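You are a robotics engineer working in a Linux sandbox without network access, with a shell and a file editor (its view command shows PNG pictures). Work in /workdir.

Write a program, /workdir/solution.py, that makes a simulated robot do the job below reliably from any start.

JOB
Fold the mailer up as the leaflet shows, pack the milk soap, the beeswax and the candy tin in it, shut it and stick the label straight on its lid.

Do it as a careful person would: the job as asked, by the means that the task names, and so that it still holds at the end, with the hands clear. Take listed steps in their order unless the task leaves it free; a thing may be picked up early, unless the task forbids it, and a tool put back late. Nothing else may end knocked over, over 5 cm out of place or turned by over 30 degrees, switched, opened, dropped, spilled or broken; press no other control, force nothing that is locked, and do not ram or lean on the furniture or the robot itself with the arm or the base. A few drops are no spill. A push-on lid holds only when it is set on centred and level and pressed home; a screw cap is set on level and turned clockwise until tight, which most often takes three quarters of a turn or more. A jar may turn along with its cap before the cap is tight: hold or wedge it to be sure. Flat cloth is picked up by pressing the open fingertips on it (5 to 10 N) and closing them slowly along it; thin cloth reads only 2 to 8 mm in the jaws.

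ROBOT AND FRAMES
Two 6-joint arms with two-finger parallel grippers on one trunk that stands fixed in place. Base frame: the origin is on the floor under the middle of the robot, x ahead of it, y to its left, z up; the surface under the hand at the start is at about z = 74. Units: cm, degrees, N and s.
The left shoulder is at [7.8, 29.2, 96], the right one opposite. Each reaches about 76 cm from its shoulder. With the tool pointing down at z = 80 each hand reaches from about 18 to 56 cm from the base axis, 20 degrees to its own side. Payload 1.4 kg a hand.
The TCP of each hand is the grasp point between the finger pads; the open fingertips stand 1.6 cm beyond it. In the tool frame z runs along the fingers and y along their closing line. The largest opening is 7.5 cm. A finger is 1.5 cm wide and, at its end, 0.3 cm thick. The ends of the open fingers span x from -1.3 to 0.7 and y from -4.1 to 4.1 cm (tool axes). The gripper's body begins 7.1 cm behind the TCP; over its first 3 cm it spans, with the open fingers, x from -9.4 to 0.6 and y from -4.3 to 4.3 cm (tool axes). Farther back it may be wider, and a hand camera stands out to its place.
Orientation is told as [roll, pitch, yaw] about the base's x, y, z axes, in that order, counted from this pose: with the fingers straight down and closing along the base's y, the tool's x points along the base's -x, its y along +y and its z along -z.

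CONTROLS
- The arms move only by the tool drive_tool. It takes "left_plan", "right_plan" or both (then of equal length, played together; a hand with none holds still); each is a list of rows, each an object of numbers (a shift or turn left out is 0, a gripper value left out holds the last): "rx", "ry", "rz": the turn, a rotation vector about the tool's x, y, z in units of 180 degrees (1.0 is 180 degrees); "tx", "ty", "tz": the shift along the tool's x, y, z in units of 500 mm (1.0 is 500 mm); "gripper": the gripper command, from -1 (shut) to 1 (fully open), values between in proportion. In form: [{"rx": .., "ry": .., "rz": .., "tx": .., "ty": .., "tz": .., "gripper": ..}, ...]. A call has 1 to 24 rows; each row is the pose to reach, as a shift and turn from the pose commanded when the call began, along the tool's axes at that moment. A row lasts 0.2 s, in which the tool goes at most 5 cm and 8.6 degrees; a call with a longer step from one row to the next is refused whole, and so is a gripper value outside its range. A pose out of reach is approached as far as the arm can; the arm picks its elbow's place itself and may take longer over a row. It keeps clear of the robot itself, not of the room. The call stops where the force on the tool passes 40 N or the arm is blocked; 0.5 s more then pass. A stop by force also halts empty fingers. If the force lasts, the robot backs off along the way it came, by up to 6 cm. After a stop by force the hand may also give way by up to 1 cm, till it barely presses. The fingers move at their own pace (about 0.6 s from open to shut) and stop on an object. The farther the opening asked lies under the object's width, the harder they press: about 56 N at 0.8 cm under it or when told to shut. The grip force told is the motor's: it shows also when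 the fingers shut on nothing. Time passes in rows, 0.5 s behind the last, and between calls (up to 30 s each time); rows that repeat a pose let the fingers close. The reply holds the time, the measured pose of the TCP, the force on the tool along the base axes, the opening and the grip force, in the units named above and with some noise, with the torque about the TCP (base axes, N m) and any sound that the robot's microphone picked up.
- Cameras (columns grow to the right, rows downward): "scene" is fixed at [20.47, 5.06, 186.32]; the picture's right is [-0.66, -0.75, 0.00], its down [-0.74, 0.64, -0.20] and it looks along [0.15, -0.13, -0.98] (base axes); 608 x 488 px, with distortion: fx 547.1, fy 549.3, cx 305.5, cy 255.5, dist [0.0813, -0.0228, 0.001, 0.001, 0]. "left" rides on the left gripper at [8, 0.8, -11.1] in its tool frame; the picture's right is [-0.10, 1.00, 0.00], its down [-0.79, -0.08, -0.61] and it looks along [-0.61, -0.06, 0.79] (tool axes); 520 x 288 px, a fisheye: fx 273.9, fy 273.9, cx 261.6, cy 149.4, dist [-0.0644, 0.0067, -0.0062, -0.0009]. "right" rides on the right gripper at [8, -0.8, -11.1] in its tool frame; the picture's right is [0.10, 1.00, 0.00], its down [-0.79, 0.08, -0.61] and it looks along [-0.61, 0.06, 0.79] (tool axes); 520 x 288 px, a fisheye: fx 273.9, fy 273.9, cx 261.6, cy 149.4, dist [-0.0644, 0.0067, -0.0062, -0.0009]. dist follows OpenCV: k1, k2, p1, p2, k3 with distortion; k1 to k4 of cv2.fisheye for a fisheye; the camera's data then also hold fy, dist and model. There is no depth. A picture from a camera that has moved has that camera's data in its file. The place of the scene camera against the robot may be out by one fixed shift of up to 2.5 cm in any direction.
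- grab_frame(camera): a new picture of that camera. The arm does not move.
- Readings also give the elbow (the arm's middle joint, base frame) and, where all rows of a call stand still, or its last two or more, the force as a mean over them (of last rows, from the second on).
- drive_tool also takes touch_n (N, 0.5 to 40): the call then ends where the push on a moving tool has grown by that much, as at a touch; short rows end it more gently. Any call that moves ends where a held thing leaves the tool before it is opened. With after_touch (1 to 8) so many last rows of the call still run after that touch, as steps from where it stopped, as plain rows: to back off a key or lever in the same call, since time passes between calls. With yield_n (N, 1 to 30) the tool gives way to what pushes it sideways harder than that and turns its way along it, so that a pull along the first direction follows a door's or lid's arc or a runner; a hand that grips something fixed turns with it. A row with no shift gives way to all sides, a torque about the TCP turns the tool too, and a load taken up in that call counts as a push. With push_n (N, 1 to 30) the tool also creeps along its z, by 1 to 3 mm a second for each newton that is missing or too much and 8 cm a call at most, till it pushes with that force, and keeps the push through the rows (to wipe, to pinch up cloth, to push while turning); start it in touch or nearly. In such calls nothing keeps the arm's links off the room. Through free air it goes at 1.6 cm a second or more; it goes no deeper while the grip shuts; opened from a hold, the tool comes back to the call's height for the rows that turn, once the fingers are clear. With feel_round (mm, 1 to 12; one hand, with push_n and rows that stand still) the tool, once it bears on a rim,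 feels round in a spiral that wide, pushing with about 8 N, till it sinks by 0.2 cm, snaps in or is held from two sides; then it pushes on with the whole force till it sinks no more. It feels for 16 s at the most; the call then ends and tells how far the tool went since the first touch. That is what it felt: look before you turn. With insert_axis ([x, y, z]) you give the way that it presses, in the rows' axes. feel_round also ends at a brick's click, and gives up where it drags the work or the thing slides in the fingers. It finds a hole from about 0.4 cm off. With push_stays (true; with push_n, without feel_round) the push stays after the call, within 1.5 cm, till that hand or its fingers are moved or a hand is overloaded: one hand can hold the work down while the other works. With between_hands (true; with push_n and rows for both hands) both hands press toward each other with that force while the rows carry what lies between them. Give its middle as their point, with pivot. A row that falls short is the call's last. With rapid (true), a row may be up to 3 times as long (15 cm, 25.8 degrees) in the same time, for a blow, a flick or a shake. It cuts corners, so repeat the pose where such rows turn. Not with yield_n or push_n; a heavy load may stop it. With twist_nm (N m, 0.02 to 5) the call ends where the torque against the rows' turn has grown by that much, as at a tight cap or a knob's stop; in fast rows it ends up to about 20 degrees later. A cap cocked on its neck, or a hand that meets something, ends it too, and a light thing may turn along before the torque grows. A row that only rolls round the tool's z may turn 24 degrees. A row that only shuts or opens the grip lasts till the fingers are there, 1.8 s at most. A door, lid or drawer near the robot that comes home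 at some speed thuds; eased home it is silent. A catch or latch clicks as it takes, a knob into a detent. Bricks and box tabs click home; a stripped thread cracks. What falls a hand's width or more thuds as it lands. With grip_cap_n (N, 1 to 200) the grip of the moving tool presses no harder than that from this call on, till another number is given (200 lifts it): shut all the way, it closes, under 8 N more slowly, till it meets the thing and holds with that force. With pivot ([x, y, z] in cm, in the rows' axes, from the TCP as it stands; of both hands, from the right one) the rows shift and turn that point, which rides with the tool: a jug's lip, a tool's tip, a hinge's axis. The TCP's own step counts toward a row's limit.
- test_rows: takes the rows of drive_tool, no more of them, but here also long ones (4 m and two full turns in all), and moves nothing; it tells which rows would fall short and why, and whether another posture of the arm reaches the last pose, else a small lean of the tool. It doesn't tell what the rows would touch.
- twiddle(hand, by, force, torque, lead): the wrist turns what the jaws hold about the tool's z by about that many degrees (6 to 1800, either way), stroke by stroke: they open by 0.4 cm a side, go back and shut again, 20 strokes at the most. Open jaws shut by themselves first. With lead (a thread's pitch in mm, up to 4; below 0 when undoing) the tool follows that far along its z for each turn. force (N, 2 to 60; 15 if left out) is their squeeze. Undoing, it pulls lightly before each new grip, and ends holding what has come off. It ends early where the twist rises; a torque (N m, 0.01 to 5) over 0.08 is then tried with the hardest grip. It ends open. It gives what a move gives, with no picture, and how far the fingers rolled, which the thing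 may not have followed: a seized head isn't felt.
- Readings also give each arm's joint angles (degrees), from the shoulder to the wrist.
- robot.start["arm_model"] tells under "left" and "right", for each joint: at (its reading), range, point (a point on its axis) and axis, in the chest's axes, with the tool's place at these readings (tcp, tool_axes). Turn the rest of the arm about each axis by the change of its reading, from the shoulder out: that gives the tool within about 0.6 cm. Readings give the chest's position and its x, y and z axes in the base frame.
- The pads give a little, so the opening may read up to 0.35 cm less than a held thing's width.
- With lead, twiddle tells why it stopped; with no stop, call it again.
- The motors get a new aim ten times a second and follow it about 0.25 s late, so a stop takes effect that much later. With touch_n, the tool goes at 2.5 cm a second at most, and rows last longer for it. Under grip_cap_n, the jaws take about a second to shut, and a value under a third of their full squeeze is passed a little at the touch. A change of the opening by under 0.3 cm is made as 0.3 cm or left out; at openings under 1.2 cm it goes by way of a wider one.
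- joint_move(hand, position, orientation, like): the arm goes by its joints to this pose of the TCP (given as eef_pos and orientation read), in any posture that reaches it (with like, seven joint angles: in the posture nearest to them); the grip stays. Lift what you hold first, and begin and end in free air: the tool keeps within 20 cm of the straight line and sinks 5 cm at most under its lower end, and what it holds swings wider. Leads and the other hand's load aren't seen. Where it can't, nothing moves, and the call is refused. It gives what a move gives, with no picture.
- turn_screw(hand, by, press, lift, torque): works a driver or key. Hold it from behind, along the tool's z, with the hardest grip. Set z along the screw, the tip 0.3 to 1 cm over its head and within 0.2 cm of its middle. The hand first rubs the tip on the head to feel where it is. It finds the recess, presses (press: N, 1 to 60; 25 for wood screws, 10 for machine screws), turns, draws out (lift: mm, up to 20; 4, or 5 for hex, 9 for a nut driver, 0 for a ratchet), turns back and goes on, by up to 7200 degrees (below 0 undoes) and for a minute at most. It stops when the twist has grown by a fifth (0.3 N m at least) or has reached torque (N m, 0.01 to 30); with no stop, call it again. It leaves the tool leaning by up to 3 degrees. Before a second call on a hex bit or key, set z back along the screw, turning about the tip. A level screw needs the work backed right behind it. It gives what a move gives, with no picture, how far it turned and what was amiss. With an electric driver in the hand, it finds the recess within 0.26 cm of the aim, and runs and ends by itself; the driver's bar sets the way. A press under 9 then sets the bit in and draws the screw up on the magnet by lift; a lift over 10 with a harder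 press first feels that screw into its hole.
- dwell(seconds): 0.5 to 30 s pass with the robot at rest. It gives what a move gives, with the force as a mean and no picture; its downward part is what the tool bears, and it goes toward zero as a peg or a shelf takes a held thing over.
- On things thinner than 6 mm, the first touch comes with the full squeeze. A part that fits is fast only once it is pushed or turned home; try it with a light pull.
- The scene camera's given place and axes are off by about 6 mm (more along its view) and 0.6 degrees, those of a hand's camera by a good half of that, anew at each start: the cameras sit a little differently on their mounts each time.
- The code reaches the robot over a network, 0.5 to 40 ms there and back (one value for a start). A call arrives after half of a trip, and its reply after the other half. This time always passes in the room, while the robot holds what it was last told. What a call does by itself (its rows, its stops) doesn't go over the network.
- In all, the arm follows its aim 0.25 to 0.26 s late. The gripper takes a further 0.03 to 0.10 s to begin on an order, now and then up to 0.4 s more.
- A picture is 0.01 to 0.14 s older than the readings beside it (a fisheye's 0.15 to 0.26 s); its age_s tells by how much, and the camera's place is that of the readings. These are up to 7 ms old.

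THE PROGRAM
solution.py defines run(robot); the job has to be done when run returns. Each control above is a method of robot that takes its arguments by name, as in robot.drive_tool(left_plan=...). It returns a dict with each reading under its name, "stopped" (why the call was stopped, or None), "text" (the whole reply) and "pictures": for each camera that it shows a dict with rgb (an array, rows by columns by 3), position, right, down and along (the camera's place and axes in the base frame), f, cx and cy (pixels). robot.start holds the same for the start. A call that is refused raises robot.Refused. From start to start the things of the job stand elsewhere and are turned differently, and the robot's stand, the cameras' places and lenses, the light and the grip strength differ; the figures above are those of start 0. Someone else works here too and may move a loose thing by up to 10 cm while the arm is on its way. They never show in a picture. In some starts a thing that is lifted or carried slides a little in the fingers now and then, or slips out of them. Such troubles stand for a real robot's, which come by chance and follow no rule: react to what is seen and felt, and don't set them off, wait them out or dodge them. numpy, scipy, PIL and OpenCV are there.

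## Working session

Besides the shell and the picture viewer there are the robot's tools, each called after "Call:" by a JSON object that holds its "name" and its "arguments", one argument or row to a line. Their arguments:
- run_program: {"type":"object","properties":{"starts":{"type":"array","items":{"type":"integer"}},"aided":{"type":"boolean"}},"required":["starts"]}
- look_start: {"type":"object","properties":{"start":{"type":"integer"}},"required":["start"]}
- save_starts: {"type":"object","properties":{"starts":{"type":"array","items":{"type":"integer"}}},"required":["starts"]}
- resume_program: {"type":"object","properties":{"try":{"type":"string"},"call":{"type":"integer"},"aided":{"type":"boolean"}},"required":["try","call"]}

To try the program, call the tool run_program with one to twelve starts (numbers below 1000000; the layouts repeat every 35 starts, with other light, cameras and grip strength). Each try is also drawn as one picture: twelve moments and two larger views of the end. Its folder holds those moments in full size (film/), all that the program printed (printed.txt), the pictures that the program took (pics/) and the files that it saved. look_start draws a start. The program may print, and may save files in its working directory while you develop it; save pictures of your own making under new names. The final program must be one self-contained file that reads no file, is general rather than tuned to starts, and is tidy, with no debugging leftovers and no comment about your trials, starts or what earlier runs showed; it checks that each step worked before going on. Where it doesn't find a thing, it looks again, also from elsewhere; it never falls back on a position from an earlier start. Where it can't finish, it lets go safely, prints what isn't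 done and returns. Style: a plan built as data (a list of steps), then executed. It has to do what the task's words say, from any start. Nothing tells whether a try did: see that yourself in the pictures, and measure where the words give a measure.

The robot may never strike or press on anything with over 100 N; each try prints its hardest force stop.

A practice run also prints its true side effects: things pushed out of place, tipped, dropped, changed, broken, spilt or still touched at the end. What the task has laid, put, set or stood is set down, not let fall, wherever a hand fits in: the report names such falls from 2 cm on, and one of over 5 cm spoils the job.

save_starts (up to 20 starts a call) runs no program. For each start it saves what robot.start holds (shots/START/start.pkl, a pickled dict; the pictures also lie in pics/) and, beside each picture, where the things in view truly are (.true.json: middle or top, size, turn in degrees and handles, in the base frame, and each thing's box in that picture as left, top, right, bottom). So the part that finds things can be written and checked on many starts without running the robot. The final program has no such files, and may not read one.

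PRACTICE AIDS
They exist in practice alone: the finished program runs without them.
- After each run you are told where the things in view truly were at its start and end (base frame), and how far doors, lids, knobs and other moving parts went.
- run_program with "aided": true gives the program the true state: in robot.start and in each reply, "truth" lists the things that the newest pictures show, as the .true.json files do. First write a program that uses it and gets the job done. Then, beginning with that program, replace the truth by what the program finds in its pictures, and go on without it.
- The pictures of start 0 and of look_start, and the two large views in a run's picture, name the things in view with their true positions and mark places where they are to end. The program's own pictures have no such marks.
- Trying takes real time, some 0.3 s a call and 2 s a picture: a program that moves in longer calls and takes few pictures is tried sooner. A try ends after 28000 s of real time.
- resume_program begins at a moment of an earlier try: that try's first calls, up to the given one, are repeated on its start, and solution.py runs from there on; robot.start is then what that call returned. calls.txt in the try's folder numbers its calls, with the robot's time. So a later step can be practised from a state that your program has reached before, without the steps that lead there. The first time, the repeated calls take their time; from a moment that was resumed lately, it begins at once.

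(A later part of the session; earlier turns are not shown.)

```bash
cd /workdir/dev; cat ops.py ops2.py ops3.py ops4.py e25.py
```

```text
def down(p,cam,w=0,F=Z3,tilt=0,az=0):
    c,s=cs(az); return Goal(np.array(p,float),rv([s*tilt,-c*tilt,0])@rv([0,0,cam-180])@R0,w,np.array(F,float),Z3)
def natural(h,p,w=0,F=Z3,roll=0):
    d=np.array(p)[:2]-[6,30 if h=='left' else -30]; az=np.degrees(np.arctan2(d[1],d[0]))
    return down(p,az+180+roll,w,F,np.clip((np.linalg.norm(d)-40)*2.2,0,36),az)
def turn(b,dst,by,k=1,C=3):
    c,Q=b.M; sg={'left':1,'right':-1}
    def G(h,f,out,z,C,N):
        Qf=rv([0,0,by*f])@Q; d=Qf@[6.3*k,14.8,0]*sg[h]
        return natural(h,c+(np.r_[dst,74]-c)*f+d+Qf@[k*out,out,z]*[sg[h],sg[h],1],0,-unit(d)*C-UP*N)
    both=lambda *a,**k:b.go(**{h:[G(h,*x) for x in a] for h in HANDS},**k)
    both((0,1.5,8,0,0),(0,1.5,1.2,0,0)); both((0,1.5,0,0,0),(0,1.5,0,0,3),(0,0,0,C,3),step=.5); b.show('left','in'); b.show('right','in')
    both(*[(f,0,0,C,3) for f in np.linspace(0,1,13)[1:]],step=1.5); b.show('left','turned'); b.show('right','turned')
    both((1,0,0,0,3),(1,.8,0,0,0),(1,.8,2,0,0),step=1); both((1,.8,9,0,0)); b.M=(np.r_[dst,74.],rv([0,0,by])@Q); b.sync()
def hold(b,h,S,u,v=0,tilt=30,f=16,push=0,z=.28,w=7.5,spin=90,lean=0,over=9,**k):
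    G=lambda z,F=Z3:S(u,v,z,tilt,lean,spin=spin,w=w,F=F,**k)
    b.do(h,G(over),G(z+1)); b.do(h,G(z),G(z,[push,0,-f]),step=.4)
def scoop(b,h,S,L,v=0,C=5,lift=1.3):
    """edge lies at u=-L"""
    A=lambda u,z,F,o=(7,0,8):S(u-L,v-.7,z,*o,w=3.8,F=F,finger=-1,x=-.7); F=[C,0,.3]
    b.do(h,A(-1.2,9,Z3))
    for n in range(3):
        b.do(h,A(-1.2,3,Z3),A(-1.2,1.2,Z3)); b.do(h,A(-1.2,0,Z3),A(-1.2,0,[0,0,-4]),A(.1,0,[0,0,-4]),A(.1,0,[C,0,-4]),A(.1,0,F),A(.2,lift,F),step=.4); p0=b.wpose(h); p0=p0[0]+p0[1]@b.aimed[h].off
        b.do(h,A(.2,lift,F,(38,23,-2)),turn=5); p=b.wpose(h); d=(p[0]+p[1]@b.aimed[h].off-p0)@S.B[:,0]; b.show(h,'walk %.1f'%d)
        if d<1.4 or DRY: break
        b.do(h,A(-2,3,Z3))
    b.do(h,S(-L+1.5,v,1.2,48,10,w=3.8,finger=-1),step=.6); b.show(h,'in')
def arc(a,r,t=.45):
    c,s=cs(a); return np.array([-r*c-t*s,r*s-t*c+.14]),np.array([s,0,c])
def wall(b,h,S,v,a0,a1,r,f,tilts,wait=0,back=None,**k):
    def P(a,f=0):
        p,n=arc(a,r); return S(p[0],v,p[1],np.interp(a,*tilts),F=n*f*(a!=a0),**k)
    b.do(h,*([P(a,f) for a in np.linspace(a0,a1,9)] if a0 is not None else [P(140,f*.8),P(a1,f)]),step=1.2,hold=2); b.show(h,'wall %d'%a1)
    if wait: b.last=b.r.dwell(seconds=wait)
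    if back is not None: b.do(h,*[P(a) for a in np.linspace(a1,back,6)],step=2)
def A1(b,v=3):
    S=b.side(-5.65,0,1,0); H=b.side(0,0,-1,0)
    hold(b,'left',H,-10,v,push=2); scoop(b,'right',S,6.45,v)
    b.raise_('left',2,step=1); hold(b,'left',H,-1,v,35,22,2,over=2)
    wall(b,'right',S,v,15,58,4.9,5,([0,60],[48,42]),back=20,w=3.8,finger=-1)
    b.do('right',S(-9,v,2,48,w=3.8,finger=-1),S(-10,v,10,48,w=3.8,finger=-1)); b.raise_('left',8); b.sync(); b.truth()
def A2(b,v=0):
    S=b.side(5.65,0,-1,0); H=b.side(0,0,1,0)
    b.do('left',S(-22,v,10,10,w=3.8)); hold(b,'right',H,-2.5,v,54,22,1,w=0,spin=0)
    scoop(b,'left',S,23.35,v)
    def T(a,f=0):
        k=min(1,a/20); p=on({'back':a,'lid':14*k,'tuck':4*k},'tuck',26.3,0,-.4); c,s=cs(a+16)
        return S(5.65-p[0],v,p[2],np.interp(a,[0,100],[48,25]),w=4.5,finger=-1,F=[f*s,0,f*c])
    b.do('left',*[T(a,1.3) for a in np.linspace(5,110,12)],step=2.5,hold=2); b.show('left','tuck')
    b.do('left',*[T(a) for a in np.linspace(95,48,4)],S(-20,v,21,40,w=4.5,finger=-1),S(-22,v,12,60),S(-12,v,6,62)); b.truth()
    tl=([40,90,135,160],[62,50,25,15])
    wall(b,'left',S,v,32,132,5.3,5.5,tl)
    wall(b,'left',S,v,None,148,5.3,13,tl,wait=6,back=75); b.do('left',S(-9,v,6,45),S(-16,v,12,35)); b.sync(); b.truth()
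    G=lambda u,z:H(u,v,z,54); b.do('right',G(-2.5,.3),G(-2.5,1),G(-6,6),G(-16,7),step=2.5)
def A3(b,v=0):
    S=b.side(-5.65,0,1,0); H=b.side(0,0,-1,0)
    b.do('right',S(-9,v,6,55)); b.do('left',H(-16,v,26,20,25),H(3,v,26,3,20),H(3,v,12,3),H(3,v,3,3)); hold(b,'left',H,-2,v,1,20,2,w=0,spin=0,over=2); b.truth()
    b.do('right',S(-8,v,1,55)); tl=([30,130],[55,48])
    wall(b,'right',S,v,12,130,5.2,5.5,tl)
    wall(b,'right',S,v,None,148,5.2,13,tl,wait=6,back=75); b.do('right',S(-8,v,10,40))
    b.raise_('left',10); b.do('left',H(1,v,26,3,20),H(-16,v+8,28,20,25)); b.sync(); b.truth()
def carry(b,h,dst,by,v=3):
    def G(f,z,w):
        c,Q=b.M; Qf=rv([0,0,by*f])@Q; S=Side(c+(np.r_[dst,74]-c)*f+Qf@[-5.65,0,0],Qf@[1,0,0],Qf@[0,1 if h=='left' else -1,0])
        return S(-.1*z,v,z,2,28,w=w)
    b.do(h,G(0,9,4),G(0,3.8,4)); b.do(h,G(0,3.8,0),hold=3); b.show(h,'pinch')
    b.do(h,*[G(f,4.6,0) for f in np.linspace(0,1,9)],G(1,3.8,0),step=1.5,turn=5); b.show(h,'carried')
    b.do(h,G(1,3.8,3),hold=2); b.do(h,G(1,10,3)); b.M=(np.r_[dst,74.],rv([0,0,by])@b.M[1]); b.sync()
def ears(b,h):
    sg=1 if h=='left' else -1; S=b.side(0,9*sg,0,-sg); H=b.side(0,0,0,sg)
    hold(b,OTHER[h],H,-2,0,33,16,1,w=5,over=10)
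    def E(k,e,f=0,r=4.2,z=3,t=.6):
        c,s=cs(e); n=np.array([s,-k*c,0]); p=np.array([-r*c,k*(5.75-r*s),z])-n*t
        return S(*p,48,yaw=0 if k>0 else -np.interp(e,[20,100,155],[0,35,55]),F=n*f)
    for k in (-1,1):
        b.do(h,S(-9,k*10,10,48),S(-7,k*11.5,3,48),E(k,-62)); b.do(h,*[E(k,e,2.5) for e in np.linspace(-45,155,12)],step=1.5,hold=12); b.show(h,'ear')
        b.do(h,E(k,120),E(k,75),E(k,65,r=7),step=2.5); b.truth()
    b.do(h,S(-12,0,9,40))
def restore(b,h):
    sg=1 if h=='left' else -1; S=b.side(0,9*sg,0,-sg)
    b.do(h,S(-8,9.5,6,48),S(1,9.5,4.5,48)); b.do(h,S(1,6.2,4.5,48,F=[0,-3,0]),step=1); b.show(h,'front'); b.do(h,S(1,9.5,4.5,48),S(-9,9,10,48)); b.truth()
    b.do(h,S(-9,-11,13,48),S(-2,-11,13,48)); b.do(h,S(-2,-4.5,13,48,F=[0,1,0]),step=1.5); b.show(h,'back'); b.do(h,S(-2,-9,13,48),S(-10,-9,13,48)); b.truth()
def roll(b,h):
    sg=1 if h=='left' else -1; S=b.side(0,9.33*sg,0,-sg); n='L' if sg>0 else 'R'
    scoop(b,h,S,13.47)
    wall(b,h,S,0,8,100,10.5,1.8,([0,100],[48,30]),back=35,w=4.5,finger=-1); b.truth()
    b.do(h,S(-13,0,8,45,w=4.5,finger=-1),S(-17,0,7,60,w=3),S(-12,0,4,60,w=3,finger=1)); b.truth()
    wall(b,h,S,0,25,90,10.5,1.8,([0,100],[60,58]),w=3,finger=1)
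    for be,t,w in ((25,58,7.4),(45,54,7.4),(70,46,7.4),(90,38,7.4),(115,28,6.2),(135,18,4.8),(155,8,3.2),(180,0,0)):
        c,s=cs(be); f=3*min(1,(180-be)/60)
        b.do(h,S(.3+4.6*s-.2*c if be<180 else .35,0,6.6+4.6*c,t,w=w,finger=1,F=[f*c,0,-f*s]),step=1.2,hold=2); b.show(h,'roll %d'%be)
    b.do(h,S(.35,0,2,w=3),hold=3); b.do(h,S(.35,0,10,w=3)); b.truth()
def wallgrip(b,h,M,z=3.8,w=0,F=Z3,v=4):
    c,Q=M; return Side(c+Q@[-5.65,0,0],Q@[1,0,0],Q@[0,1 if h=='left' else -1,0])(0,v,z,0,28,w=w,F=F)
def grab(b,h,dst=None,by=0,f=18):
    c,Q=b.M; G=lambda *a,**k:wallgrip(b,h,*a,**k); g=G(b.M,11,4)
    b.exp(); b.do(h,g._replace(p=g.p+Q@[-2,5 if h=='left' else -5,4]),g,G(b.M,3.8,4)); b.exp('front'); b.do(h,G(b.M),hold=3); b.show(h,'pinch')
    if dst:
        at=lambda f:(c+(np.r_[dst,74]-c)*f,rv([0,0,by*f])@Q)
        b.do(h,*[G(at(f),4.6) for f in np.linspace(0,1,9)],step=1.5,turn=5); b.M=at(1)
    b.do(h,G(b.M),G(b.M,F=[0,0,-f]),step=.5); b.sync(); b.show(h,'held')
def release(b,h):
    g=b.aimed[h]._replace(F=Z3); b.exp('front'); b.do(h,g); b.do(h,g._replace(w=3),hold=2); g=b.aimed[h]; b.do(h,g._replace(p=g.p+UP*7),g._replace(p=g.p+b.M[1]@[-4,6 if h=='left' else -6,11]))
def ears(b,h):
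    sg=1 if h=='left' else -1; S=b.side(0,9*sg,0,-sg); n='L' if sg>0 else 'R'
    def E(k,e,f=0,r=4.2,z=3.3,t=.6):
        c,s=cs(e); n=np.array([s,-k*c,0]); p=np.array([-r*c,k*(5.75-r*s),z])-n*t
        return S(*p,*[np.interp(e,[0,90,155],x) for x in (([50,50,48],[0,0,10],[0,0,0]) if k>0 else ([50,50,38],[0,18,36],[0,-8,-18]))],F=n*f)
    for k,nm in ((-1,'be'+n),(1,'fe'+n)):
        b.exp(); b.do(h,S(-11,k*6,12,48),S(-11,k*11,3,48),E(k,-62)); b.exp(nm,**{nm:85}); b.do(h,*[E(k,e,2.5) for e in np.linspace(-45,155,12)],step=1.5,hold=12); b.show(h,'ear')
        b.do(h,E(k,120),E(k,75),E(k,65,r=7),step=2.5); b.truth()
    b.exp(); b.do(h,S(-12,0,9,45))
def restore(b,h):
    sg=1 if h=='left' else -1; S=b.side(0,9*sg,0,-sg); n='L' if sg>0 else 'R'
    b.exp(back=65); b.do(h,S(-12,-2,9,48),S(-10,-14.5,7,50),S(2,-14.5,7,50)); b.exp('lid','back','tuck','wing'+n,'be'+n,back=88); b.do(h,S(2,-8,5.5,52),S(2,-6,5.5,52,F=[0,2.5,0]),step=1.5,hold=3); b.show(h,'back'); b.do(h,S(2,-8.5,5.5,52),S(-10,-9,7,52)); b.truth()
    if b.ang['back']<80 and not DRY: raise SystemExit
def roll(b,h):
    sg=1 if h=='left' else -1; S=b.side(0,9.33*sg,0,-sg); n='L' if sg>0 else 'R'
    b.exp('out'+n,'top'+n,'in'+n); scoop(b,h,S,13.47,1.5)
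    wall(b,h,S,1,8,100,10.5,1.8,([0,100],[48,30]),back=35,w=4.5,finger=-1,lean=22); b.truth()
    b.do(h,S(-13,1,8,45,22,w=4.5,finger=-1),S(-17,1,7,58,22,w=3),S(-12,1,4,58,22,w=3,finger=1)); b.truth()
    wall(b,h,S,1,25,90,10.5,1.8,([0,100],[58,58]),w=3,finger=1,lean=22)
    for be,t,w in ((25,58,7.4),(45,54,7.4),(70,46,7.4),(90,38,7.4),(115,28,6.2),(135,18,4.8),(155,8,3.2),(180,0,0)):
        c,s=cs(be); f=3*min(1,(180-be)/60)
        b.do(h,S(.3+4.6*s-.2*c if be<180 else .35,1,6.6+4.6*c,t,26,w=w,finger=1,F=[f*c,0,-f*s]),step=1.2,hold=2); b.show(h,'roll %d'%be)
    b.look(h); b.do(h,b.aimed[h]._replace(w=3),hold=2); b.do(h,S(.35,4,10,0,26,w=3),S(-10,6,14,10,20,w=3)); b.truth(); b.exp(**{'out'+n:90,'top'+n:90,'in'+n:90})
def along(frame,p,axis,cam,w=0,F=Z3,finger=None,x=0):
    Q,t=frame; z=unit(Q@axis); c=Q@cam; c=unit(c-c@z*z); R=np.c_[c,np.cross(z,c),z]
    return Goal(Q@p+t,R,w,Q@np.asarray(F,float),np.array([x,0 if finger is None else np.sign(R[:,1]@Q@finger)*w/2,0]))
def pframe(M,name,**ang):
    R,t=placed(ang)[name]; return M[1]@R,M[1]@t+M[0]
def wingpose(M,h,phi,lam,w=0,out=0,psi=50,s=6.3,d=3.9,back=85,F=Z3):
    sg=1 if h=='left' else -1; n='wingL' if sg>0 else 'wingR'; c,si=cs(psi); ax=np.array([-c,-sg*si,0])
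    return along(pframe(M,n,back=back,lid=lam+90-back,**{n:phi}),np.array([12.13+s,sg*(8.2+d),0])-ax*out,ax,[-si,sg*c,0],w)._replace(F=np.asarray(F,float))
def run(robot):
    b=Bot(robot,CAL,M0); b.home(); b.look('scene'); b.sync(); b.truth(); b.exp(front=88,back=88)
    grab(b,'left'); ears(b,'right'); restore(b,'right'); roll(b,'right'); release(b,'left'); b.park(); b.look('scene'); b.sync(); b.truth()
    if b.ang['inR']<80 and not DRY: return
    grab(b,'right',(39,3)); ears(b,'left'); roll(b,'left'); release(b,'right'); b.park(); b.look('scene'); b.truth()
```

```bash
cd /workdir/dev; cat kin.py card.py dry.py probe.py geo.py; cat t4.py; cat mont.py
```

```text
class Arm:
    def __init__(s, m):
        idx = [0, 1, 3, 4, 5, 6]; s.idx = idx
        s.at = np.array(m['at'])[idx]; s.lim = np.array(m['range'])[idx]
        s.pt = np.array(m['point'])[idx] + [0, 0, 96.0]; s.ax = np.array(m['axis'])[idx]
        s.ax /= np.linalg.norm(s.ax, axis=1)[:, None]
        s.p = np.array(m['tcp']) + [0, 0, 96.0]; s.R = Rot.from_matrix(np.array(m['tool_axes']).T).as_matrix()
        s.K = [np.cross(np.eye(3), a) for a in s.ax]
    def fk(s, q):
        R = np.eye(3); t = np.zeros(3); pts = []; axs = []
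        for a, K, c, d in zip(s.ax, s.K, s.pt, np.radians(np.asarray(q) - s.at)):
            pts.append(R @ c + t); axs.append(R @ a)
            Q = np.eye(3) + np.sin(d) * K + (1 - np.cos(d)) * K @ K
            t = t + R @ (c - Q @ c); R = R @ Q
        return R @ s.p + t, R @ s.R, np.array(pts), np.array(axs)
    def ik(s, p, R, q=None):
        q = np.array(s.at if q is None else q, float)
        for _ in range(60):
            p1, R1, pts, axs = s.fk(q)
            e = np.r_[p - p1, 15 * Rot.from_matrix(R @ R1.T).as_rotvec()]
            if np.linalg.norm(e) < 0.005: break
            J = np.r_[np.cross(axs, p1 - pts).T, 15 * axs.T]
            d = np.degrees(np.linalg.solve(J.T @ J + 0.5 * np.eye(6), J.T @ e))
            q = np.clip(q + d * min(1, 25 / np.abs(d).max()), s.lim[:, 0], s.lim[:, 1])
        return q, np.linalg.norm(e)
    def margin(s, q):
        return min((q - s.lim[:, 0]).min(), (s.lim[:, 1] - q).min())
# panels of the blank: name -> (parent, hinge point, hinge axis, polygon), all in the flat mailer frame
def _panels():
    P={'base':(None,None,None,[(-5.65,-9.33),(5.65,-9.33),(5.65,9.33),(-5.65,9.33)]),
       'front':('base',(-5.65,0),(0,1),[(-12.1,-9.1),(-5.65,-9.1),(-5.65,9.1),(-12.1,9.1)]),
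       'back':('base',(5.65,0),(0,-1),[(5.65,-9.1),(12.13,-9.1),(12.13,9.1),(5.65,9.1)]),
       'lid':('back',(12.13,0),(0,-1),[(12.13,-8.3),(23.12,-8.2),(23.12,8.2),(12.13,8.3)]),
       'tuck':('lid',(23.12,0),(0,-1),[(23.12,-7.75),(27,-7.75),(28.45,-7.2),(29,-5.8),(29,5.8),(28.45,7.2),(27,7.75),(23.12,7.75)])}
    ear=[(5.95,9.0),(11.8,9.0),(11.8,11.9),(10.45,14.3),(6.3,14.3),(5.95,13.95)]
    for n,s in (('L',1),('R',-1)):
        m=lambda pts,k=1:[(x*k,y*s) for x,y in pts]
        P['fe'+n]=('front',(0,9.0*s),(s,0),m(ear,-1)); P['be'+n]=('back',(0,9.0*s),(s,0),m(ear))
        P['out'+n]=('base',(0,9.33*s),(s,0),m([(-5.75,9.33),(5.75,9.33),(5.75,15.83),(-5.75,15.83)]))
        P['top'+n]=('out'+n,(0,15.83*s),(s,0),m([(-5.35,15.83),(5.35,15.83),(5.35,16.52),(-5.35,16.52)]))
        P['in'+n]=('top'+n,(0,16.52*s),(s,0),m([(-5.35,16.52),(5.35,16.52),(5.15,22.8),(4.15,22.8),(4.1,23.05),(1.9,23.05),(1.85,22.8),(-1.85,22.8),(-1.9,23.05),(-4.1,23.05),(-4.15,22.8),(-5.15,22.8)]))
        P['wing'+n]=('lid',(0,8.2*s),(s,0),m([(12.45,8.2),(22.4,8.2),(20.5,13.85),(17.2,13.85),(15.6,13.0),(14.2,11.75),(13.0,10.1)]))
    return P
PANELS=_panels()
def placed(ang):
    T={}
    for n,(par,c,a,_) in PANELS.items():
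        if par is None: T[n]=(np.eye(3),np.array([0,0,.14])); continue
        R,t=T[par]; Q=rv(np.array([*a,0.])*ang.get(n,0)); c=np.array([*c,0.]); T[n]=(R@Q,t+R@(c-Q@c))
    return T
def on(ang,n,x,y,z=0):
    R,t=placed(ang)[n]; return R@[x,y,z]+t
TN={'front wall':'front','back wall':'back','lid':'lid','tuck flap':'tuck'}
for s,k in (('left','L'),('right','R')):
    for a,b_ in (('front ear','fe'),('back ear','be'),('outer wall','out'),('wall top','top'),('inner wall','in'),('lid wing','wing')): TN[s+' '+a]=b_+k
import sys,pickle,numpy as np,cv2,inspect
src=open('/workdir/solution.py').read(); G={}; exec(src,G); [exec(open('/workdir/dev/'+n+'.py').read(),G) for n in ('geo','card','viz')]; IMS=[]; SHOW=[int(a) for a in sys.argv[2:]]
rv,lg,rpy,Rot,R0=G['rv'],G['lg'],G['rpy'],G['Rot'],G['R0']
import os; MD=eval(os.environ.get('MD','None'))
AN=eval(os.environ.get('AN','{}')); CR=G['CR']
def grid(pl):
    pl=np.array(pl,np.float32); g=[(x,y) for x in np.arange(-13,30,1.) for y in np.arange(-23,24,1.) if cv2.pointPolygonTest(pl,(x,y),False)>0]
    for a,b in zip(pl,np.roll(pl,1,0)): g+=list(np.linspace(a,b,int(np.linalg.norm(a-b))+2))
    return np.c_[np.array(g),np.zeros(len(g))]
GR={n:grid(p[3]) for n,p in G['PANELS'].items() if n!='base'}
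NAMES='fin slant back bar motor bodyS bodyC brk cam wr j5 j4 fore fin slant back bar'.split()
def where():
    return '/'.join('%s:%d'%(f.function,f.lineno) for f in inspect.stack(0)[::-1] if f.filename=='<string>' and f.function not in ('run','go','do','play','<lambda>'))
class Fake:
    class Refused(Exception): pass
    def __init__(s,st):
        s.start=st; s.L=dict(st); s.L['truth']=[dict(name='mailer',centre=[MD[0],MD[1],74.1],yaw=MD[2]-90,tilt=0)] if MD else []; s.arm={h:G['Arm'](st['arm_model'][h]) for h in('left','right')}; s.n=0
        s.P={h:(np.array(st[h+'_eef_pos']),rpy(*st[h+'_orientation'])) for h in s.arm}; s.said=set()
    def drive_tool(s,**a):
        L=dict(s.L); n=max(len(a.get(h+'_plan',[])) for h in s.arm); P0=dict(s.P); s.n+=1; worst=dict(gap=99,body=99,margin=99,table=99,feeder=99); who=None; b=BOT[0]
        T=G['placed'](b.ang); PT={k:(g@T[k][0].T+T[k][1]) for k,g in GR.items()}; PT={k:p@b.M[1].T+b.M[0] for k,p in PT.items() if p[:,2].max()>1}; card={}
        for i in range(n):
            C={}
            for h,A in s.arm.items():
                q=np.array(L[h+'_joint angles'])[A.idx]
                if h+'_plan' in a:
                    p0,Ra=P0[h]; r={**dict.fromkeys(('tx','ty','tz','rx','ry','rz'),0),**a[h+'_plan'][i]}
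                    p=p0+Ra@[r['tx'],r['ty'],r['tz']]*50; R=Ra@rv(np.array([r['rx'],r['ry'],r['rz']])*180); q,e=A.ik(p,R,q)
                    if np.linalg.norm(p-s.P[h][0])>5 or np.linalg.norm(lg(R.T@s.P[h][1]))>8.6: print('call',s.n,'STEP TOO LONG',h)
                    if 'gripper' in r: L[h+'_grip_width']=3.75*(r['gripper']+1)
                    s.P[h]=(p,R); L[h+'_eef_pos']=list(p); L[h+'_orientation']=list(Rot.from_matrix(R@R0).as_euler('xyz',degrees=True)); L[h+'_joint angles']=list(np.insert(q,2,0))
                    worst['margin']=min(worst['margin'],A.margin(q))
                    qd,wd=b.trace[h].pop(0) if b.trace[h] else (b.qd[h],3); c=G['capsules'](A,h,qd+G['CAL'][h][:6],wd)+G['CAL'][h][12:15]
                    worst['table']=min(worst['table'],(c[4:13,:,2]-74-CR[4:13,None]).min())
                    P=(c[:,:1]+(c[:,1:]-c[:,:1])*np.linspace(0,1,9)[:,None]-[59.4,-30.2,77.7])@rv([0,0,-74]); worst['feeder']=min(worst['feeder'],(np.linalg.norm(np.maximum(abs(P)-[6,6,3.8],0),axis=-1)-CR[:,None]).min())
                    for k,p in PT.items():
                        d=c[:,1]-c[:,0]; t=np.clip(((p[:,None]-c[:,0])*d).sum(-1)/((d*d).sum(-1)+1e-9),0,1); e=(np.linalg.norm(p[:,None]-c[:,0]-t[...,None]*d,axis=-1)-CR).min(0)-.14
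                        if k in b.free: continue
                        j=e.argmin()
                        if e[j]<.3: card[h[0],k]=min(card.get((h[0],k),(9,)),(round(float(e[j]),1),NAMES[j]))
                c=C[h]=G['capsules'](A,h,q,L[h+'_grip_width'])
                worst['body']=min(worst['body'],(np.maximum(c[...,0]-16.6,c[...,2]-86)-CR[:,None]).min())
            g=G['gap'](C['left'],C['right'])
            if g.min()<worst['gap']: worst['gap']=g.min(); who=np.unravel_index(g.argmin(),g.shape)
        o=['%s %.1f'%(k,v) for (k,v),m in zip(worst.items(),(1,1,2,.3,1.5)) if v<m]
        if worst['gap']<1: o.append(NAMES[who[0]]+'-'+NAMES[who[1]])
        o+=['%s.%s>%s %.1f'%(h,v[1],k,v[0]) for (h,k),v in card.items()]
        if o: print(s.n,where(),'; '.join(o))
        if s.n in SHOW: IMS.append(G['draw']({h:G['capsules'](s.arm[h],h,b.qd[h]+G['CAL'][h][:6],b.aimed[h].w)+G['CAL'][h][12:15] for h in s.arm},{**b.ang,**AN.get(s.n,{})},b.M,title=str(s.n)))
        L['time']=round(L['time']+n*.2+.5,1); L['text']='time'; s.L=L; return L
    def joint_move(s,hand,position,orientation):
        L=dict(s.L); h=hand; s.P[h]=(np.array(position),rpy(*orientation)); L[h+'_eef_pos']=position; L[h+'_orientation']=orientation; L[h+'_joint angles']=list(np.insert(s.arm[h].ik(*s.P[h])[0],2,0)); s.L=L; return L
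    def grab_frame(s,camera): return s.L
    def dwell(s,seconds): return s.L
seen=[0]; BOT=[]; _i=G['Bot'].__init__
def _j(s,*a): _i(s,*a); BOT.append(s)
G['Bot'].__init__=_j; G['Bot'].save=lambda s,n:None
def pr(*a,**k):
    if a and a[0]=='UNREACHABLE':
        seen[0]+=1
        if seen[0]%6==1: print(f.n+1,where(),*a)
G['print']=pr; G['DRY']=True
f=Fake(pickle.load(open(f'/workdir/shots/{sys.argv[1]}/start.pkl','rb'))); G['run'](f); print('dry ok, unreachable rows',seen[0],'time',f.L['time'],'calls',f.n)
if IMS: G['cv2'].imwrite('/workdir/dev/v.jpg',np.vstack(IMS))
import numpy as np,cv2,itertools
for n in ('lib3','kin','card','s28','geo','viz','ops','ops2'): exec(open('/workdir/dev/'+n+'.py').read())
def grid(pl):
    pl=np.array(pl,np.float32); g=[(x,y) for x in np.arange(-13,30,.7) for y in np.arange(-23,24,.7) if cv2.pointPolygonTest(pl,(x,y),False)>0]
    for a,b in zip(pl,np.roll(pl,1,0)): g+=list(np.linspace(a,b,int(np.linalg.norm(a-b)*2)+2))
    return np.c_[np.array(g),np.zeros(len(g))]
GR={n:grid(p[3]) for n,p in PANELS.items() if n!='base'}
NAMES='fin slant back bar motor bodyS bodyC brk cam wr j5 j4 fore fin slant back bar'.split()
ARM={h:Arm(AM[h]) for h in HANDS}
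class Site:
    def __init__(s,x,y,a): s.M=(np.array([x,y,74.]),rv([0,0,a]))
    side=Bot.side
def pose(h,g):
    A=ARM[h]; p=g.p-g.R@(g.off+TIP); q,e=A.ik(p,g.R,np.array([-10,30,90,60,90,0.])); return q,e,capsules(A,h,q,g.w)
def probe(b,h,g,ang,free=(),tip=1.2):
    q,e,c=pose(h,g); c=c.copy()
    for j in (0,1,13,14): c[j,0]+=unit(c[j,1]-c[j,0])*tip
    T=placed(ang); out=[]
    for k,gr in GR.items():
        p=(gr@T[k][0].T+T[k][1])
        if k in free or p[:,2].max()<1: continue
        p=p@b.M[1].T+b.M[0]; d=c[:,1]-c[:,0]; t=np.clip(((p[:,None]-c[:,0])*d).sum(-1)/((d*d).sum(-1)+1e-9),0,1); E=(np.linalg.norm(p[:,None]-c[:,0]-t[...,None]*d,axis=-1)-CR).min(0)-.14
        out.append((round(float(E.min()),1),NAMES[E.argmin()]+'>'+k))
    out.append((round(float((c[2:13,:,2]-74-CR[2:13,None]).min()),1),'table')); out.append((round(float((np.maximum(c[...,0]-16.6,c[...,2]-86)-CR[:,None]).min()),1),'body'))
    out.append((round(float(ARM[h].margin(q)/4-e*5),1),'margin'))
    return sorted(out)
def best(fn,hs,sites,ang,n=6,free=(),**rng):
    res=[]
    for v in itertools.product(*rng.values()):
        k=dict(zip(rng,v)); o=sorted(sum([probe(Site(*s),h,fn(Site(*s),h,**k),ang,free) for h,ss in zip(hs,sites) for s in ss],[])); seen=[]
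        for x in o:
            if x[1][:-1] not in [y[1][:-1] for y in seen]: seen.append(x)
        res.append((o[0][0]+.2*seen[1][0],k,seen[:3]))
    for r in sorted(res,key=lambda r:-r[0])[:n]: print(r[1],r[2])
CAPS=[(0,[0,.1,1.2],[0,1.6,-6],.45),(0,[0,.1,1.2],[-5.8,.8,-3.8],.45),(0,[-5.8,.8,-3.8],[-8.7,1.2,-5.5],.6),(0,[-8.3,1.,-6.3],[0,1.,-6.3],1.),
 (1,[-4.45,0,-10.5],[-4.45,0,-14],3.),(1,[-8,-3.3,-8.5],[-8,3.3,-8.5],1.2),(1,[-1,-3.3,-8.5],[-1,3.3,-8.5],1.2),(1,[0,0,-12],[8,.8,-12.5],1.),(1,[8.7,.8,-12],[8.7,.8,-11.9],2.),
 (2,[0,0,0],[0,0,1],3.),(3,[2,0,0],[7,0,0],3.2),(3,[0,-2.5,7.4],[0,2.5,7.4],2.8),(4,[0,0,0],[0,0,25],2.7)]
CF=np.array([c[0] for c in CAPS]); CX=np.array([c[1:3] for c in CAPS],float); CR=np.array([c[3] for c in CAPS]); CR=np.r_[CR,CR[:4]]
def capsules(A,h,q,w):
    p,R,pts,ax=A.fk(q); sg=1 if h=='left' else -1; y=ax[3]; a=ax[4]*sg; z=R[:,2]; c=p+R@[-4.45,0,-16.63]; f=unit(pts[3]-pts[2])
    O=np.array([p,p,c,c,pts[2]]); T=R*[1,sg,1]
    F=np.array([T,T,np.c_[a,np.cross(z,a),z],np.c_[a,y,np.cross(a,y)],np.c_[np.cross(y,f),y,f]])
    X=CX.copy(); X[:4,:,1]+=w/2; X=np.r_[X,X[:4]*[1,-1,1]]; k=np.r_[CF,CF[:4]]
    return np.einsum('kij,kej->kei',F[k],X)+O[k,None]
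def segd(A,B):
    p,d1=A[...,0,:],A[...,1,:]-A[...,0,:]; q,d2=B[...,0,:],B[...,1,:]-B[...,0,:]; r=p-q
    dot=lambda a,b:(a*b).sum(-1)
    a,e,f,c,b=dot(d1,d1)+1e-9,dot(d2,d2)+1e-9,dot(d2,r),dot(d1,r),dot(d1,d2)
    s=np.clip((b*f-c*e)/(a*e-b*b+1e-9),0,1); t=np.clip((b*s+f)/e,0,1); s=np.clip((b*t-c)/a,0,1)
    return np.linalg.norm(r+d1*s[...,None]-d2*t[...,None],axis=-1)
def gap(A,B): return (segd(A[:,None],B[None])-CR[:,None]-CR[None])
from probe import *
exec(open('ops4.py').read())
for x,y in ((39,3),(44,3),(48,3),(44,8)):
  for psi in (35,50):
    b=Site(x,y,0); print('site',x,y,'psi',psi)
    for phi,lam,out in ((0,-5,5),(0,-5,0),(50,0,0),(97,5,0),(97,38,0),(92,38,5)):
        ang=dict(front=90,back=85,lid=lam+5,wingL=phi,wingR=phi,**{k+n:90 for k in ('fe','be','out','top','in') for n in 'LR'})
        G={h:wingpose(b.M,h,phi,lam,psi=psi,out=out,w=2*(out>0)) for h in HANDS}; P={h:pose(h,G[h]) for h in HANDS}
        print('  ',phi,lam,'gap %.1f'%gap(P['left'][2],P['right'][2]).min(),*[(P[h][0].round().astype(int),probe(b,h,G[h],ang,('wingL','wingR'))[:2]) for h in HANDS])
import sys,cv2,numpy as np,glob,os
# mont.py run out cols scale names...
run,cols,sc=sys.argv[1],int(sys.argv[2]),float(sys.argv[3])
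d=sorted(glob.glob(f'/workdir/runs/{run}*'))[-1]
fs=[]
for n in sys.argv[4:]:
    if ':' in n:
        a,b=n.split(':'); cam=''
        if ',' in b: b,cam=b.split(',')
        fs+=[f for f in sorted(glob.glob(d+f'/pics/*{cam}.png')) if int(a)<=int(os.path.basename(f).split('_')[0])<=int(b)]
    else: fs+=sorted(glob.glob(d+f'/pics/{n}*.png')) or sorted(glob.glob(d+f'/{n}*.png'))
ims=[]
for f in fs:
    i=cv2.imread(f); i=cv2.resize(i,None,fx=sc,fy=sc,interpolation=cv2.INTER_CUBIC if sc>1 else cv2.INTER_AREA)
    cv2.putText(i,os.path.basename(f)[:-4],(4,16),0,.55,(0,255,255),2); ims.append(i)
rows=[]
for k in range(0,len(ims),cols):
    r=ims[k:k+cols]; H=max(i.shape[0] for i in r)
    rows.append(np.hstack([np.pad(i,((0,H-i.shape[0]),(0,0),(0,0))) for i in r]))
W=max(r.shape[1] for r in rows)
cv2.imwrite('/workdir/dev/v.jpg',np.vstack([np.pad(r,((0,0),(0,W-r.shape[1]),(0,0))) for r in rows]),[1,90])
```

```bash
cd /workdir; ls runs | tail -5; ls runs/038_start28 runs/038_start28/pics; tail -40 runs/038_start28/printed.txt; python3 - <<'E'
import json,glob
f=glob.glob('shots/28/**/*scene*.true.json',recursive=True)+glob.glob('shots/28/*.true.json')
print(f)
for t in json.load(open(f[0])) if isinstance(json.load(open(f[0])),list) else json.load(open(f[0])).items(): print(t)
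E
```

```text
034_start28
035_start28
036_start28
037_start28
038_start28
runs/038_start28:
calls.txt
film
film.png
pics
printed.txt
solution.py

runs/038_start28/pics:
089_scene.json
089_scene.png
092_scene.json
092_scene.png
130_right.json
130_right.png
138_scene.json
138_scene.png
172_left.json
172_left.png
179_scene.json
179_scene.png
back r at [ 6.3 -6.8  7.1] err [0.3 0.2 1.6] F [-2. -4.  2.] w 0.0 | M [38.5, 9.6, 74.2] 1.0 t0 back 92 beL -11 beR 83 feL -10 feR 93 front 90
| M [38.5, 9.6, 74.2] 1.0 t0 back 85 beL -11 beR 83 feL -10 feR 93 front 90
walk 0.7 r at [ -0.5 -21.7   2.1] err [0.3 0.9 0.8] F [ 0. -2.  1.] w 3.81 | M [38.5, 9.6, 74.2] 1.0 t0 back 85 beL -11 beR 83 feL -10 feR 93 front 90 inR 5 outR 7 topR 6
in r at [ -1.3 -21.5   1. ] err [ 0.2 -0.2 -0.2] F [-3. -0.  1.] w 3.81 | M [38.5, 9.6, 74.2] 1.0 t0 back 85 beL -11 beR 83 feL -10 feR 93 front 90 inR 4 outR 5 topR 4
wall 100 r at [-0.8 -7.9 10.7] err [0.2 0.  0.2] F [-0. -3.  1.] w 4.48 | M [38.5, 9.6, 74.2] 1.0 t0 back 85 beL -11 beR 91 feL -10 feR 93 front 90 inR 10 outR 90 topR 12
| M [38.5, 9.6, 74.2] 1.0 t0 back 83 beL -11 beR 83 feL -10 feR 93 front 90 outR 44
| M [38.5, 9.6, 74.2] 1.0 t0 back 83 beL -11 beR 83 feL -10 feR 93 front 90 outR 44
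wall 90 r at [-1.4 -9.5 10.7] err [-0.4  0.3  0.1] F [-1. -1.  0.] w 2.97 | M [38.5, 9.6, 74.2] 1.0 t0 back 82 beL -11 beR 89 feL -10 feR 93 front 90 inR 2 outR 89 topR 3
roll 25 r at [-1.4 -6.9 11. ] err [-0.4  0.4  0.3] F [ 1. -1.  2.] w 7.39 | M [38.5, 9.6, 74.2] 1.0 t0 back 82 beL -11 beR 91 feL -10 feR 93 front 90 inR 13 outR 90 topR 20
roll 45 r at [-1.4 -5.6  9.8] err [-0.4  0.3 -0. ] F [-0. -2. -0.] w 7.39 | M [38.5, 9.6, 74.2] 1.0 t0 back 82 beL -11 beR 91 feL -10 feR 93 front 90 inR 14 outR 90 topR 40
roll 70 r at [-1.3 -4.7  8. ] err [-0.3  0.1 -0.2] F [-0. -1.  0.] w 7.39 | M [38.5, 9.6, 74.2] 1.0 t0 back 82 beL -11 beR 90 feL -10 feR 93 front 90 inR 13 outR 90 topR 65
roll 90 r at [-1.3 -4.6  6.2] err [-0.3 -0.2 -0.4] F [-0. -1.  2.] w 7.39 | M [38.5, 9.6, 74.2] 1.0 t0 back 82 beL -11 beR 90 feL -10 feR 93 front 90 inR 29 outR 90 topR 73
roll 115 r at [-1.2 -5.3  4.2] err [-0.2 -0.5 -0.5] F [-2. -1.  2.] w 6.22 | M [38.5, 9.6, 74.2] 1.0 t0 back 83 beL -11 beR 90 feL -10 feR 93 front 90 inR 51 outR 90 topR 78
roll 135 r at [-1.  -5.9  3.2] err [-0.  -0.3 -0.1] F [-1. -0.  2.] w 4.76 | M [38.5, 9.6, 74.2] 1.0 t0 back 83 beL -11 beR 90 feL -10 feR 93 front 90 inR 60 outR 90 topR 84
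roll 155 r at [-0.9 -6.6  2.8] err [0.1 0.3 0.4] F [-0.  0.  3.] w 3.19 | M [38.5, 9.6, 74.2] 1.0 t0 back 84 beL -11 beR 90 feL -10 feR 93 front 90 inR 66 outR 90 topR 87
roll 180 r at [-1.  -9.   2.5] err [-0.  -0.1  0.5] F [-1. -3.  3.] w 0.87 | M [38.6, 9.5, 74.2] 1.0 t0 back 84 beL -11 beR 90 feL -10 feR 90 front 90 inR 104 outR 90 topR 76
| M [38.6, 9.5, 74.2] 1.0 t0 back 84 beL -11 beR 90 feL -10 feR 90 front 90 inR 104 outR 90 topR 76
| M [38.6, 9.5, 74.1] 1.0 t0 back 84 beL -11 beR 90 feL -10 feR 90 front 90 inR 104 outR 90 topR 76
pinch r at [-6.  -3.8  3.7] err [-0.3  0.2 -0.1] F [ 0. -1.  1.] w 0.25 | M [38.4, 9.5, 74.1] 1.0 t0 back 83 beL -11 beR 90 feL -10 feR 90 front 90 inR 104 outR 90 topR 76
held r at [-5.6 -4.3  3.5] err [-0.1 -0.5 -0.3] F [-2. -1. 20.] w 0.22 | M [38.9, 2.8, 74.1] 1.0 t0 back 83 beL -11 beR 90 feL -10 feR 90 front 90 inR 104 outR 90 topR 76
ear l at [4.4 5.  4.3] err [ 1.  -0.5  1. ] F [-1.  1.  2.] w 0.0 | M [38.9, 2.9, 74.1] 1.0 t0 back 83 beL 159 beR 90 feL -10 feR 90 front 90 inR 104 outR 90 topR 76
| M [38.9, 2.9, 74.2] 1.0 t0 back 83 beL 90 beR 90 feL -10 feR 90 front 90 inR 104 outR 90 topR 76
ear l at [-4.   5.4  3.2] err [-0.6 -0.1 -0.1] F [ 3.  2. -0.] w 0.0 | M [38.9, 2.9, 74.2] 1.0 t0 back 83 beL 90 beR 90 feL 170 feR 90 front 90 inR 104 outR 90 topR 76
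| M [38.9, 2.9, 74.1] 1.0 t0 back 83 beL 90 beR 90 feL 95 feR 90 front 90 inR 104 outR 90 topR 76
walk -0.5 l at [-1.  23.1  1. ] err [-0.2  0.5 -0.3] F [-0.  5.  1.] w 3.81 | M [38.9, 2.9, 74.2] 1.0 t0 back 83 beL 90 beR 90 feL 95 feR 90 front 91 inL 3 inR 104 outR 90 topL 3 topR 76
in l at [-1.6 22.9  0.2] err [-0.1  1.6 -1. ] F [-2.  3.  1.] w 3.81 | M [38.9, 2.8, 74.2] 1.0 t0 back 83 beL 90 beR 90 feL 95 feR 90 front 91 inR 104 outR 90 topR 76
wall 100 l at [-0.9  7.8 10.6] err [ 0.1 -0.2  0.1] F [-1.  3.  0.] w 4.51 | M [38.9, 2.8, 74.1] 1.0 t0 back 83 beL 90 beR 90 feL 95 feR 90 front 91 inL 10 inR 104 outL 90 outR 90 topL 12 topR 76
| M [38.9, 2.8, 74.2] 1.0 t0 back 83 beL 90 beR 90 feL 95 feR 90 front 91 inR 104 outL 44 outR 90 topR 76
| M [38.9, 2.8, 74.2] 1.0 t0 back 83 beL 90 beR 90 feL 95 feR 90 front 91 inR 104 outL 44 outR 90 topR 76
wall 90 l at [-1.3  9.5 10.8] err [-0.3 -0.3  0.1] F [ 1.  0. -2.] w 3.02 | M [38.9, 2.8, 74.2] 1.0 t0 back 83 beL 90 beR 90 feL 95 feR 90 front 91 inL 2 inR 104 outL 89 outR 90 topL 3 topR 76
roll 25 l at [-1.3  7.  10.9] err [-0.3 -0.3  0.1] F [0. 1. 4.] w 7.36 | M [38.9, 2.8, 74.1] 1.0 t0 back 83 beL 91 beR 90 feL 95 feR 90 front 91 inL 13 inR 104 outL 90 outR 90 topL 20 topR 76
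roll 45 l at [-1.3  5.6  9.8] err [-0.3 -0.3 -0.1] F [-0.  1.  2.] w 7.36 | M [38.9, 2.8, 74.1] 1.0 t0 back 83 beL 91 beR 90 feL 95 feR 90 front 91 inL 14 inR 104 outL 90 outR 90 topL 40 topR 76
roll 70 l at [-1.3  4.6  7.8] err [-0.3 -0.1 -0.4] F [-0. -0.  0.] w 7.39 | M [38.9, 2.8, 74.1] 1.0 t0 back 83 beL 91 beR 90 feL 95 feR 90 front 91 inL 13 inR 104 outL 90 outR 90 topL 67 topR 76
roll 90 l at [-1.3  4.6  6.1] err [-0.3  0.2 -0.5] F [0. 1. 0.] w 7.39 | M [38.9, 2.8, 74.1] 1.0 t0 back 83 beL 90 beR 90 feL 95 feR 90 front 91 inL 20 inR 104 outL 90 outR 90 topL 82 topR 76
roll 115 l at [-1.2  5.2  4.3] err [-0.2  0.4 -0.3] F [-0.  1.  1.] w 6.19 | M [38.9, 2.8, 74.1] 1.0 t0 back 83 beL 90 beR 90 feL 95 feR 90 front 91 inL 39 inR 104 outL 90 outR 90 topL 87 topR 76
roll 135 l at [-1.   5.7  3.2] err [-0.   0.1 -0.2] F [-1. -1.  2.] w 4.79 | M [38.9, 2.8, 74.1] 1.0 t0 back 83 beL 90 beR 90 feL 95 feR 90 front 91 inL 52 inR 104 outL 90 outR 90 topL 90 topR 76
roll 155 l at [-1.   6.5  2.7] err [ 0.  -0.4  0.2] F [-0.  0.  3.] w 3.19 | M [38.9, 2.8, 74.1] 1.0 t0 back 83 beL 90 beR 90 feL 95 feR 90 front 91 inL 63 inR 104 outL 90 outR 90 topL 91 topR 76
roll 180 l at [-1.   8.9  2.3] err [-0.  -0.1  0.3] F [-2.  2.  3.] w 0.84 | M [39.0, 2.8, 74.2] 1.0 t0 back 83 beL 90 beR 90 feL 90 feR 90 front 91 inL 107 inR 104 outL 90 outR 90 topL 73 topR 76
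| M [39.0, 2.8, 74.2] 1.0 t0 back 84 beL 90 beR 90 feL 90 feR 90 front 91 inL 104 inR 104 outL 90 outR 90 topL 75 topR 76
| M [38.9, 2.8, 74.1] 1.0 t0 back 84 beL 90 beR 90 feL 90 feR 90 front 91 inL 104 inR 104 outL 90 outR 90 topL 75 topR 76
['shots/28/pics/000_scene.true.json']
('time_s', 0.0)
('things', [{'name': 'mailer', 'centre': [38.9, -1.3, 74.1], 'size': [18.6, 11.3, 0.3], 'yaw': -99.0, 'tilt': 0, 'foot_top_z': [74.0, 74.3], 'box': [287, 261, 381, 344]}, {'name': 'milk soap', 'centre': [42.3, 24.6, 75.0], 'size': [7.2, 4.6, 2.0], 'yaw': -20.0, 'tilt': 0, 'foot_top_z': [74.0, 76.0], 'box': [220, 230, 255, 265]}, {'name': 'mailer inside', 'top': [39.3, -1.3, 74.3], 'size': [14.2, 8.6], 'yaw': -99.0}, {'name': 'beeswax', 'centre': [56.7, 21.8, 74.8], 'size': [7.8, 3.0, 1.7], 'yaw': -180.0, 'tilt': 0, 'foot_top_z': [74.0, 75.7], 'box': [261, 183, 284, 217]}, {'name': 'candy tin', 'centre': [59.3, 37.0, 74.9], 'size': [4.9, 4.9, 1.8], 'yaw': -98.0, 'tilt': 0, 'foot_top_z': [74.0, 75.8], 'box': [210, 159, 231, 180]}, {'name': 'label', 'centre': [55.8, -31.3, 81.5], 'size': [6.0, 9.0, 0.0], 'yaw': -74.0, 'tilt': 0, 'foot_top_z': [81.4, 81.6], 'box': [478, 255, 508, 298]}, {'name': 'mailer right inner wall', 'centre': [35.9, -20.8, 74.1], 'handles': [[35.6, -23.2, 74.1]], 'moves': 'turns', 'axis': [-0.99, 0.15, 0.0], 'pivot': [36.4, -17.6, 74.1], 'now': 0.0, 'shut_open': [90.0, 0.0], 'box': [387, 318, 433, 374]}, {'name': 'mailer right wall top', 'centre': [36.5, -17.3, 74.1], 'moves': 'turns', 'axis': [-0.99, 0.15, 0.0], 'pivot': [36.5, -16.9, 74.1], 'now': 0.0, 'shut_open': [90.0, 0.0], 'box': [384, 316, 409, 360]}, {'name': 'mailer right outer wall', 'centre': [37.0, -13.7, 74.1], 'moves': 'turns', 'axis': [-0.99, 0.15, 0.0], 'pivot': [37.5, -10.5, 74.1], 'now': -0.0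, 'shut_open': [90.0, 0.0], 'box': [358, 301, 407, 360]}, {'name': 'label feeder', 'centre': [59.4, -30.2, 77.7], 'size': [12.0, 11.8, 7.5], 'yaw': -74.0, 'tilt': 0, 'foot_top_z': [74.0, 81.5], 'box': [454, 232, 521, 290]}, {'name': 'mailer right front ear', 'centre': [28.5, -11.3, 74.1], 'handles': [[28.6, -13.3, 74.1]], 'moves': 'turns', 'axis': [-0.99, 0.15, 0.0], 'pivot': [28.7, -8.8, 74.1], 'now': -0.0, 'shut_open': [90.0, 0.0], 'box': [344, 345, 375, 374]}, {'name': 'mailer right back ear', 'centre': [45.8, -14.0, 74.1], 'handles': [[45.2, -15.8, 74.1]], 'moves': 'turns', 'axis': [-0.99, 0.15, 0.0], 'pivot': [46.4, -11.5, 74.1], 'now': 0.0, 'shut_open': [90.0, 0.0], 'box': [381, 278, 409, 310]}])
```

```bash
cd /workdir; grep -h '>>' runs/*/printed.txt | sed 's/[0-9.-]\+/N/g' | sort | uniq -c | sort -rn | head -20; grep -il 'click\|thud\|sound' runs/*/* 2>/dev/null | head; tail -5 runs/038_start28/calls.txt; python3 dev/mont.py 038 2 1.3 172 179
```

```text
     14   >> ['right hand out of reach, approached as far as the arm can: row N (row N: the arm would meet the other arm; short by N cm and N degrees)']
     13   >> ['stops so far: N, the hardest at N N', 'stopped in row N (right hand): the force on the tool passed its limit at N N (the readings are from after the stop); the commanded pose is now the measured one']
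      8   >> ["right hand out of reach, approached as far as the arm can: row N (row N: the arm would meet the robot's body; short by N cm and N degrees)", 'stops so far: N, the hardest at N N']
      6   >> ["right hand out of reach, approached as far as the arm can: row N (row N: the arm would meet the robot's body; short by N cm and N degrees)"]
      5   >> ['stops so far: N, the hardest at N N']
      5   >> ['left hand out of reach, approached as far as the arm can: row N (row N: the arm would meet the other arm; short by N cm and N degrees)']
      4   >> ['stopped in row N (right hand): the held thing left the tool; the commanded pose is now the measured one']
      1   >> ['the right forearm leant on something, up to N N']
      1   >> ['the right forearm leant on something, up to N N', 'stopped in row N (right hand): the arm was blocked (forearm on something outside); the commanded pose is now the measured one']
      1   >> ['stops so far: N, the hardest at N N', 'stopped in row N (left hand): the force on the tool passed its limit at N N (the readings are from after the stop); the commanded pose is now the measured one']
      1   >> ['stopped in row N (right hand): the force on the tool passed its limit at N N (the readings are from after the stop); the commanded pose is now the measured one']
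      1   >> ['stopped in row N (right hand): the arm was blocked; the commanded pose is now the measured one']
      1   >> ['stopped in row N (left hand): the force on the tool passed its limit at N N (the readings are from after the stop); the commanded pose is now the measured one']
      1   >> ['left hand out of reach, approached as far as the arm can: row N (row N: joint N, N at its end (N is at the shoulder); short by N cm and N degrees)']
      1   >> ['left hand out of reach, approached as far as the arm can: row N (row N: joint N at its end (N is at the shoulder); short by N cm and N degrees)']
      1   >> ["right hand out of reach, approached as far as the arm can: row N (row N: the arm would meet the robot's body; short by N cm and N degrees)", 'stops so far: N, the hardest at N N', 'stopped in row N (left hand): the force on the tool passed its limit at N N (the readings are from after the stop); the commanded pose is now the measured one']
runs/006_start2/log.pkl
runs/006_start28/log.pkl
139 309.2 s drive_tool
140 310.8 s drive_tool
141 312.3 s drive_tool
142 315.8 s drive_tool
143 315.8 s grab_frame
```

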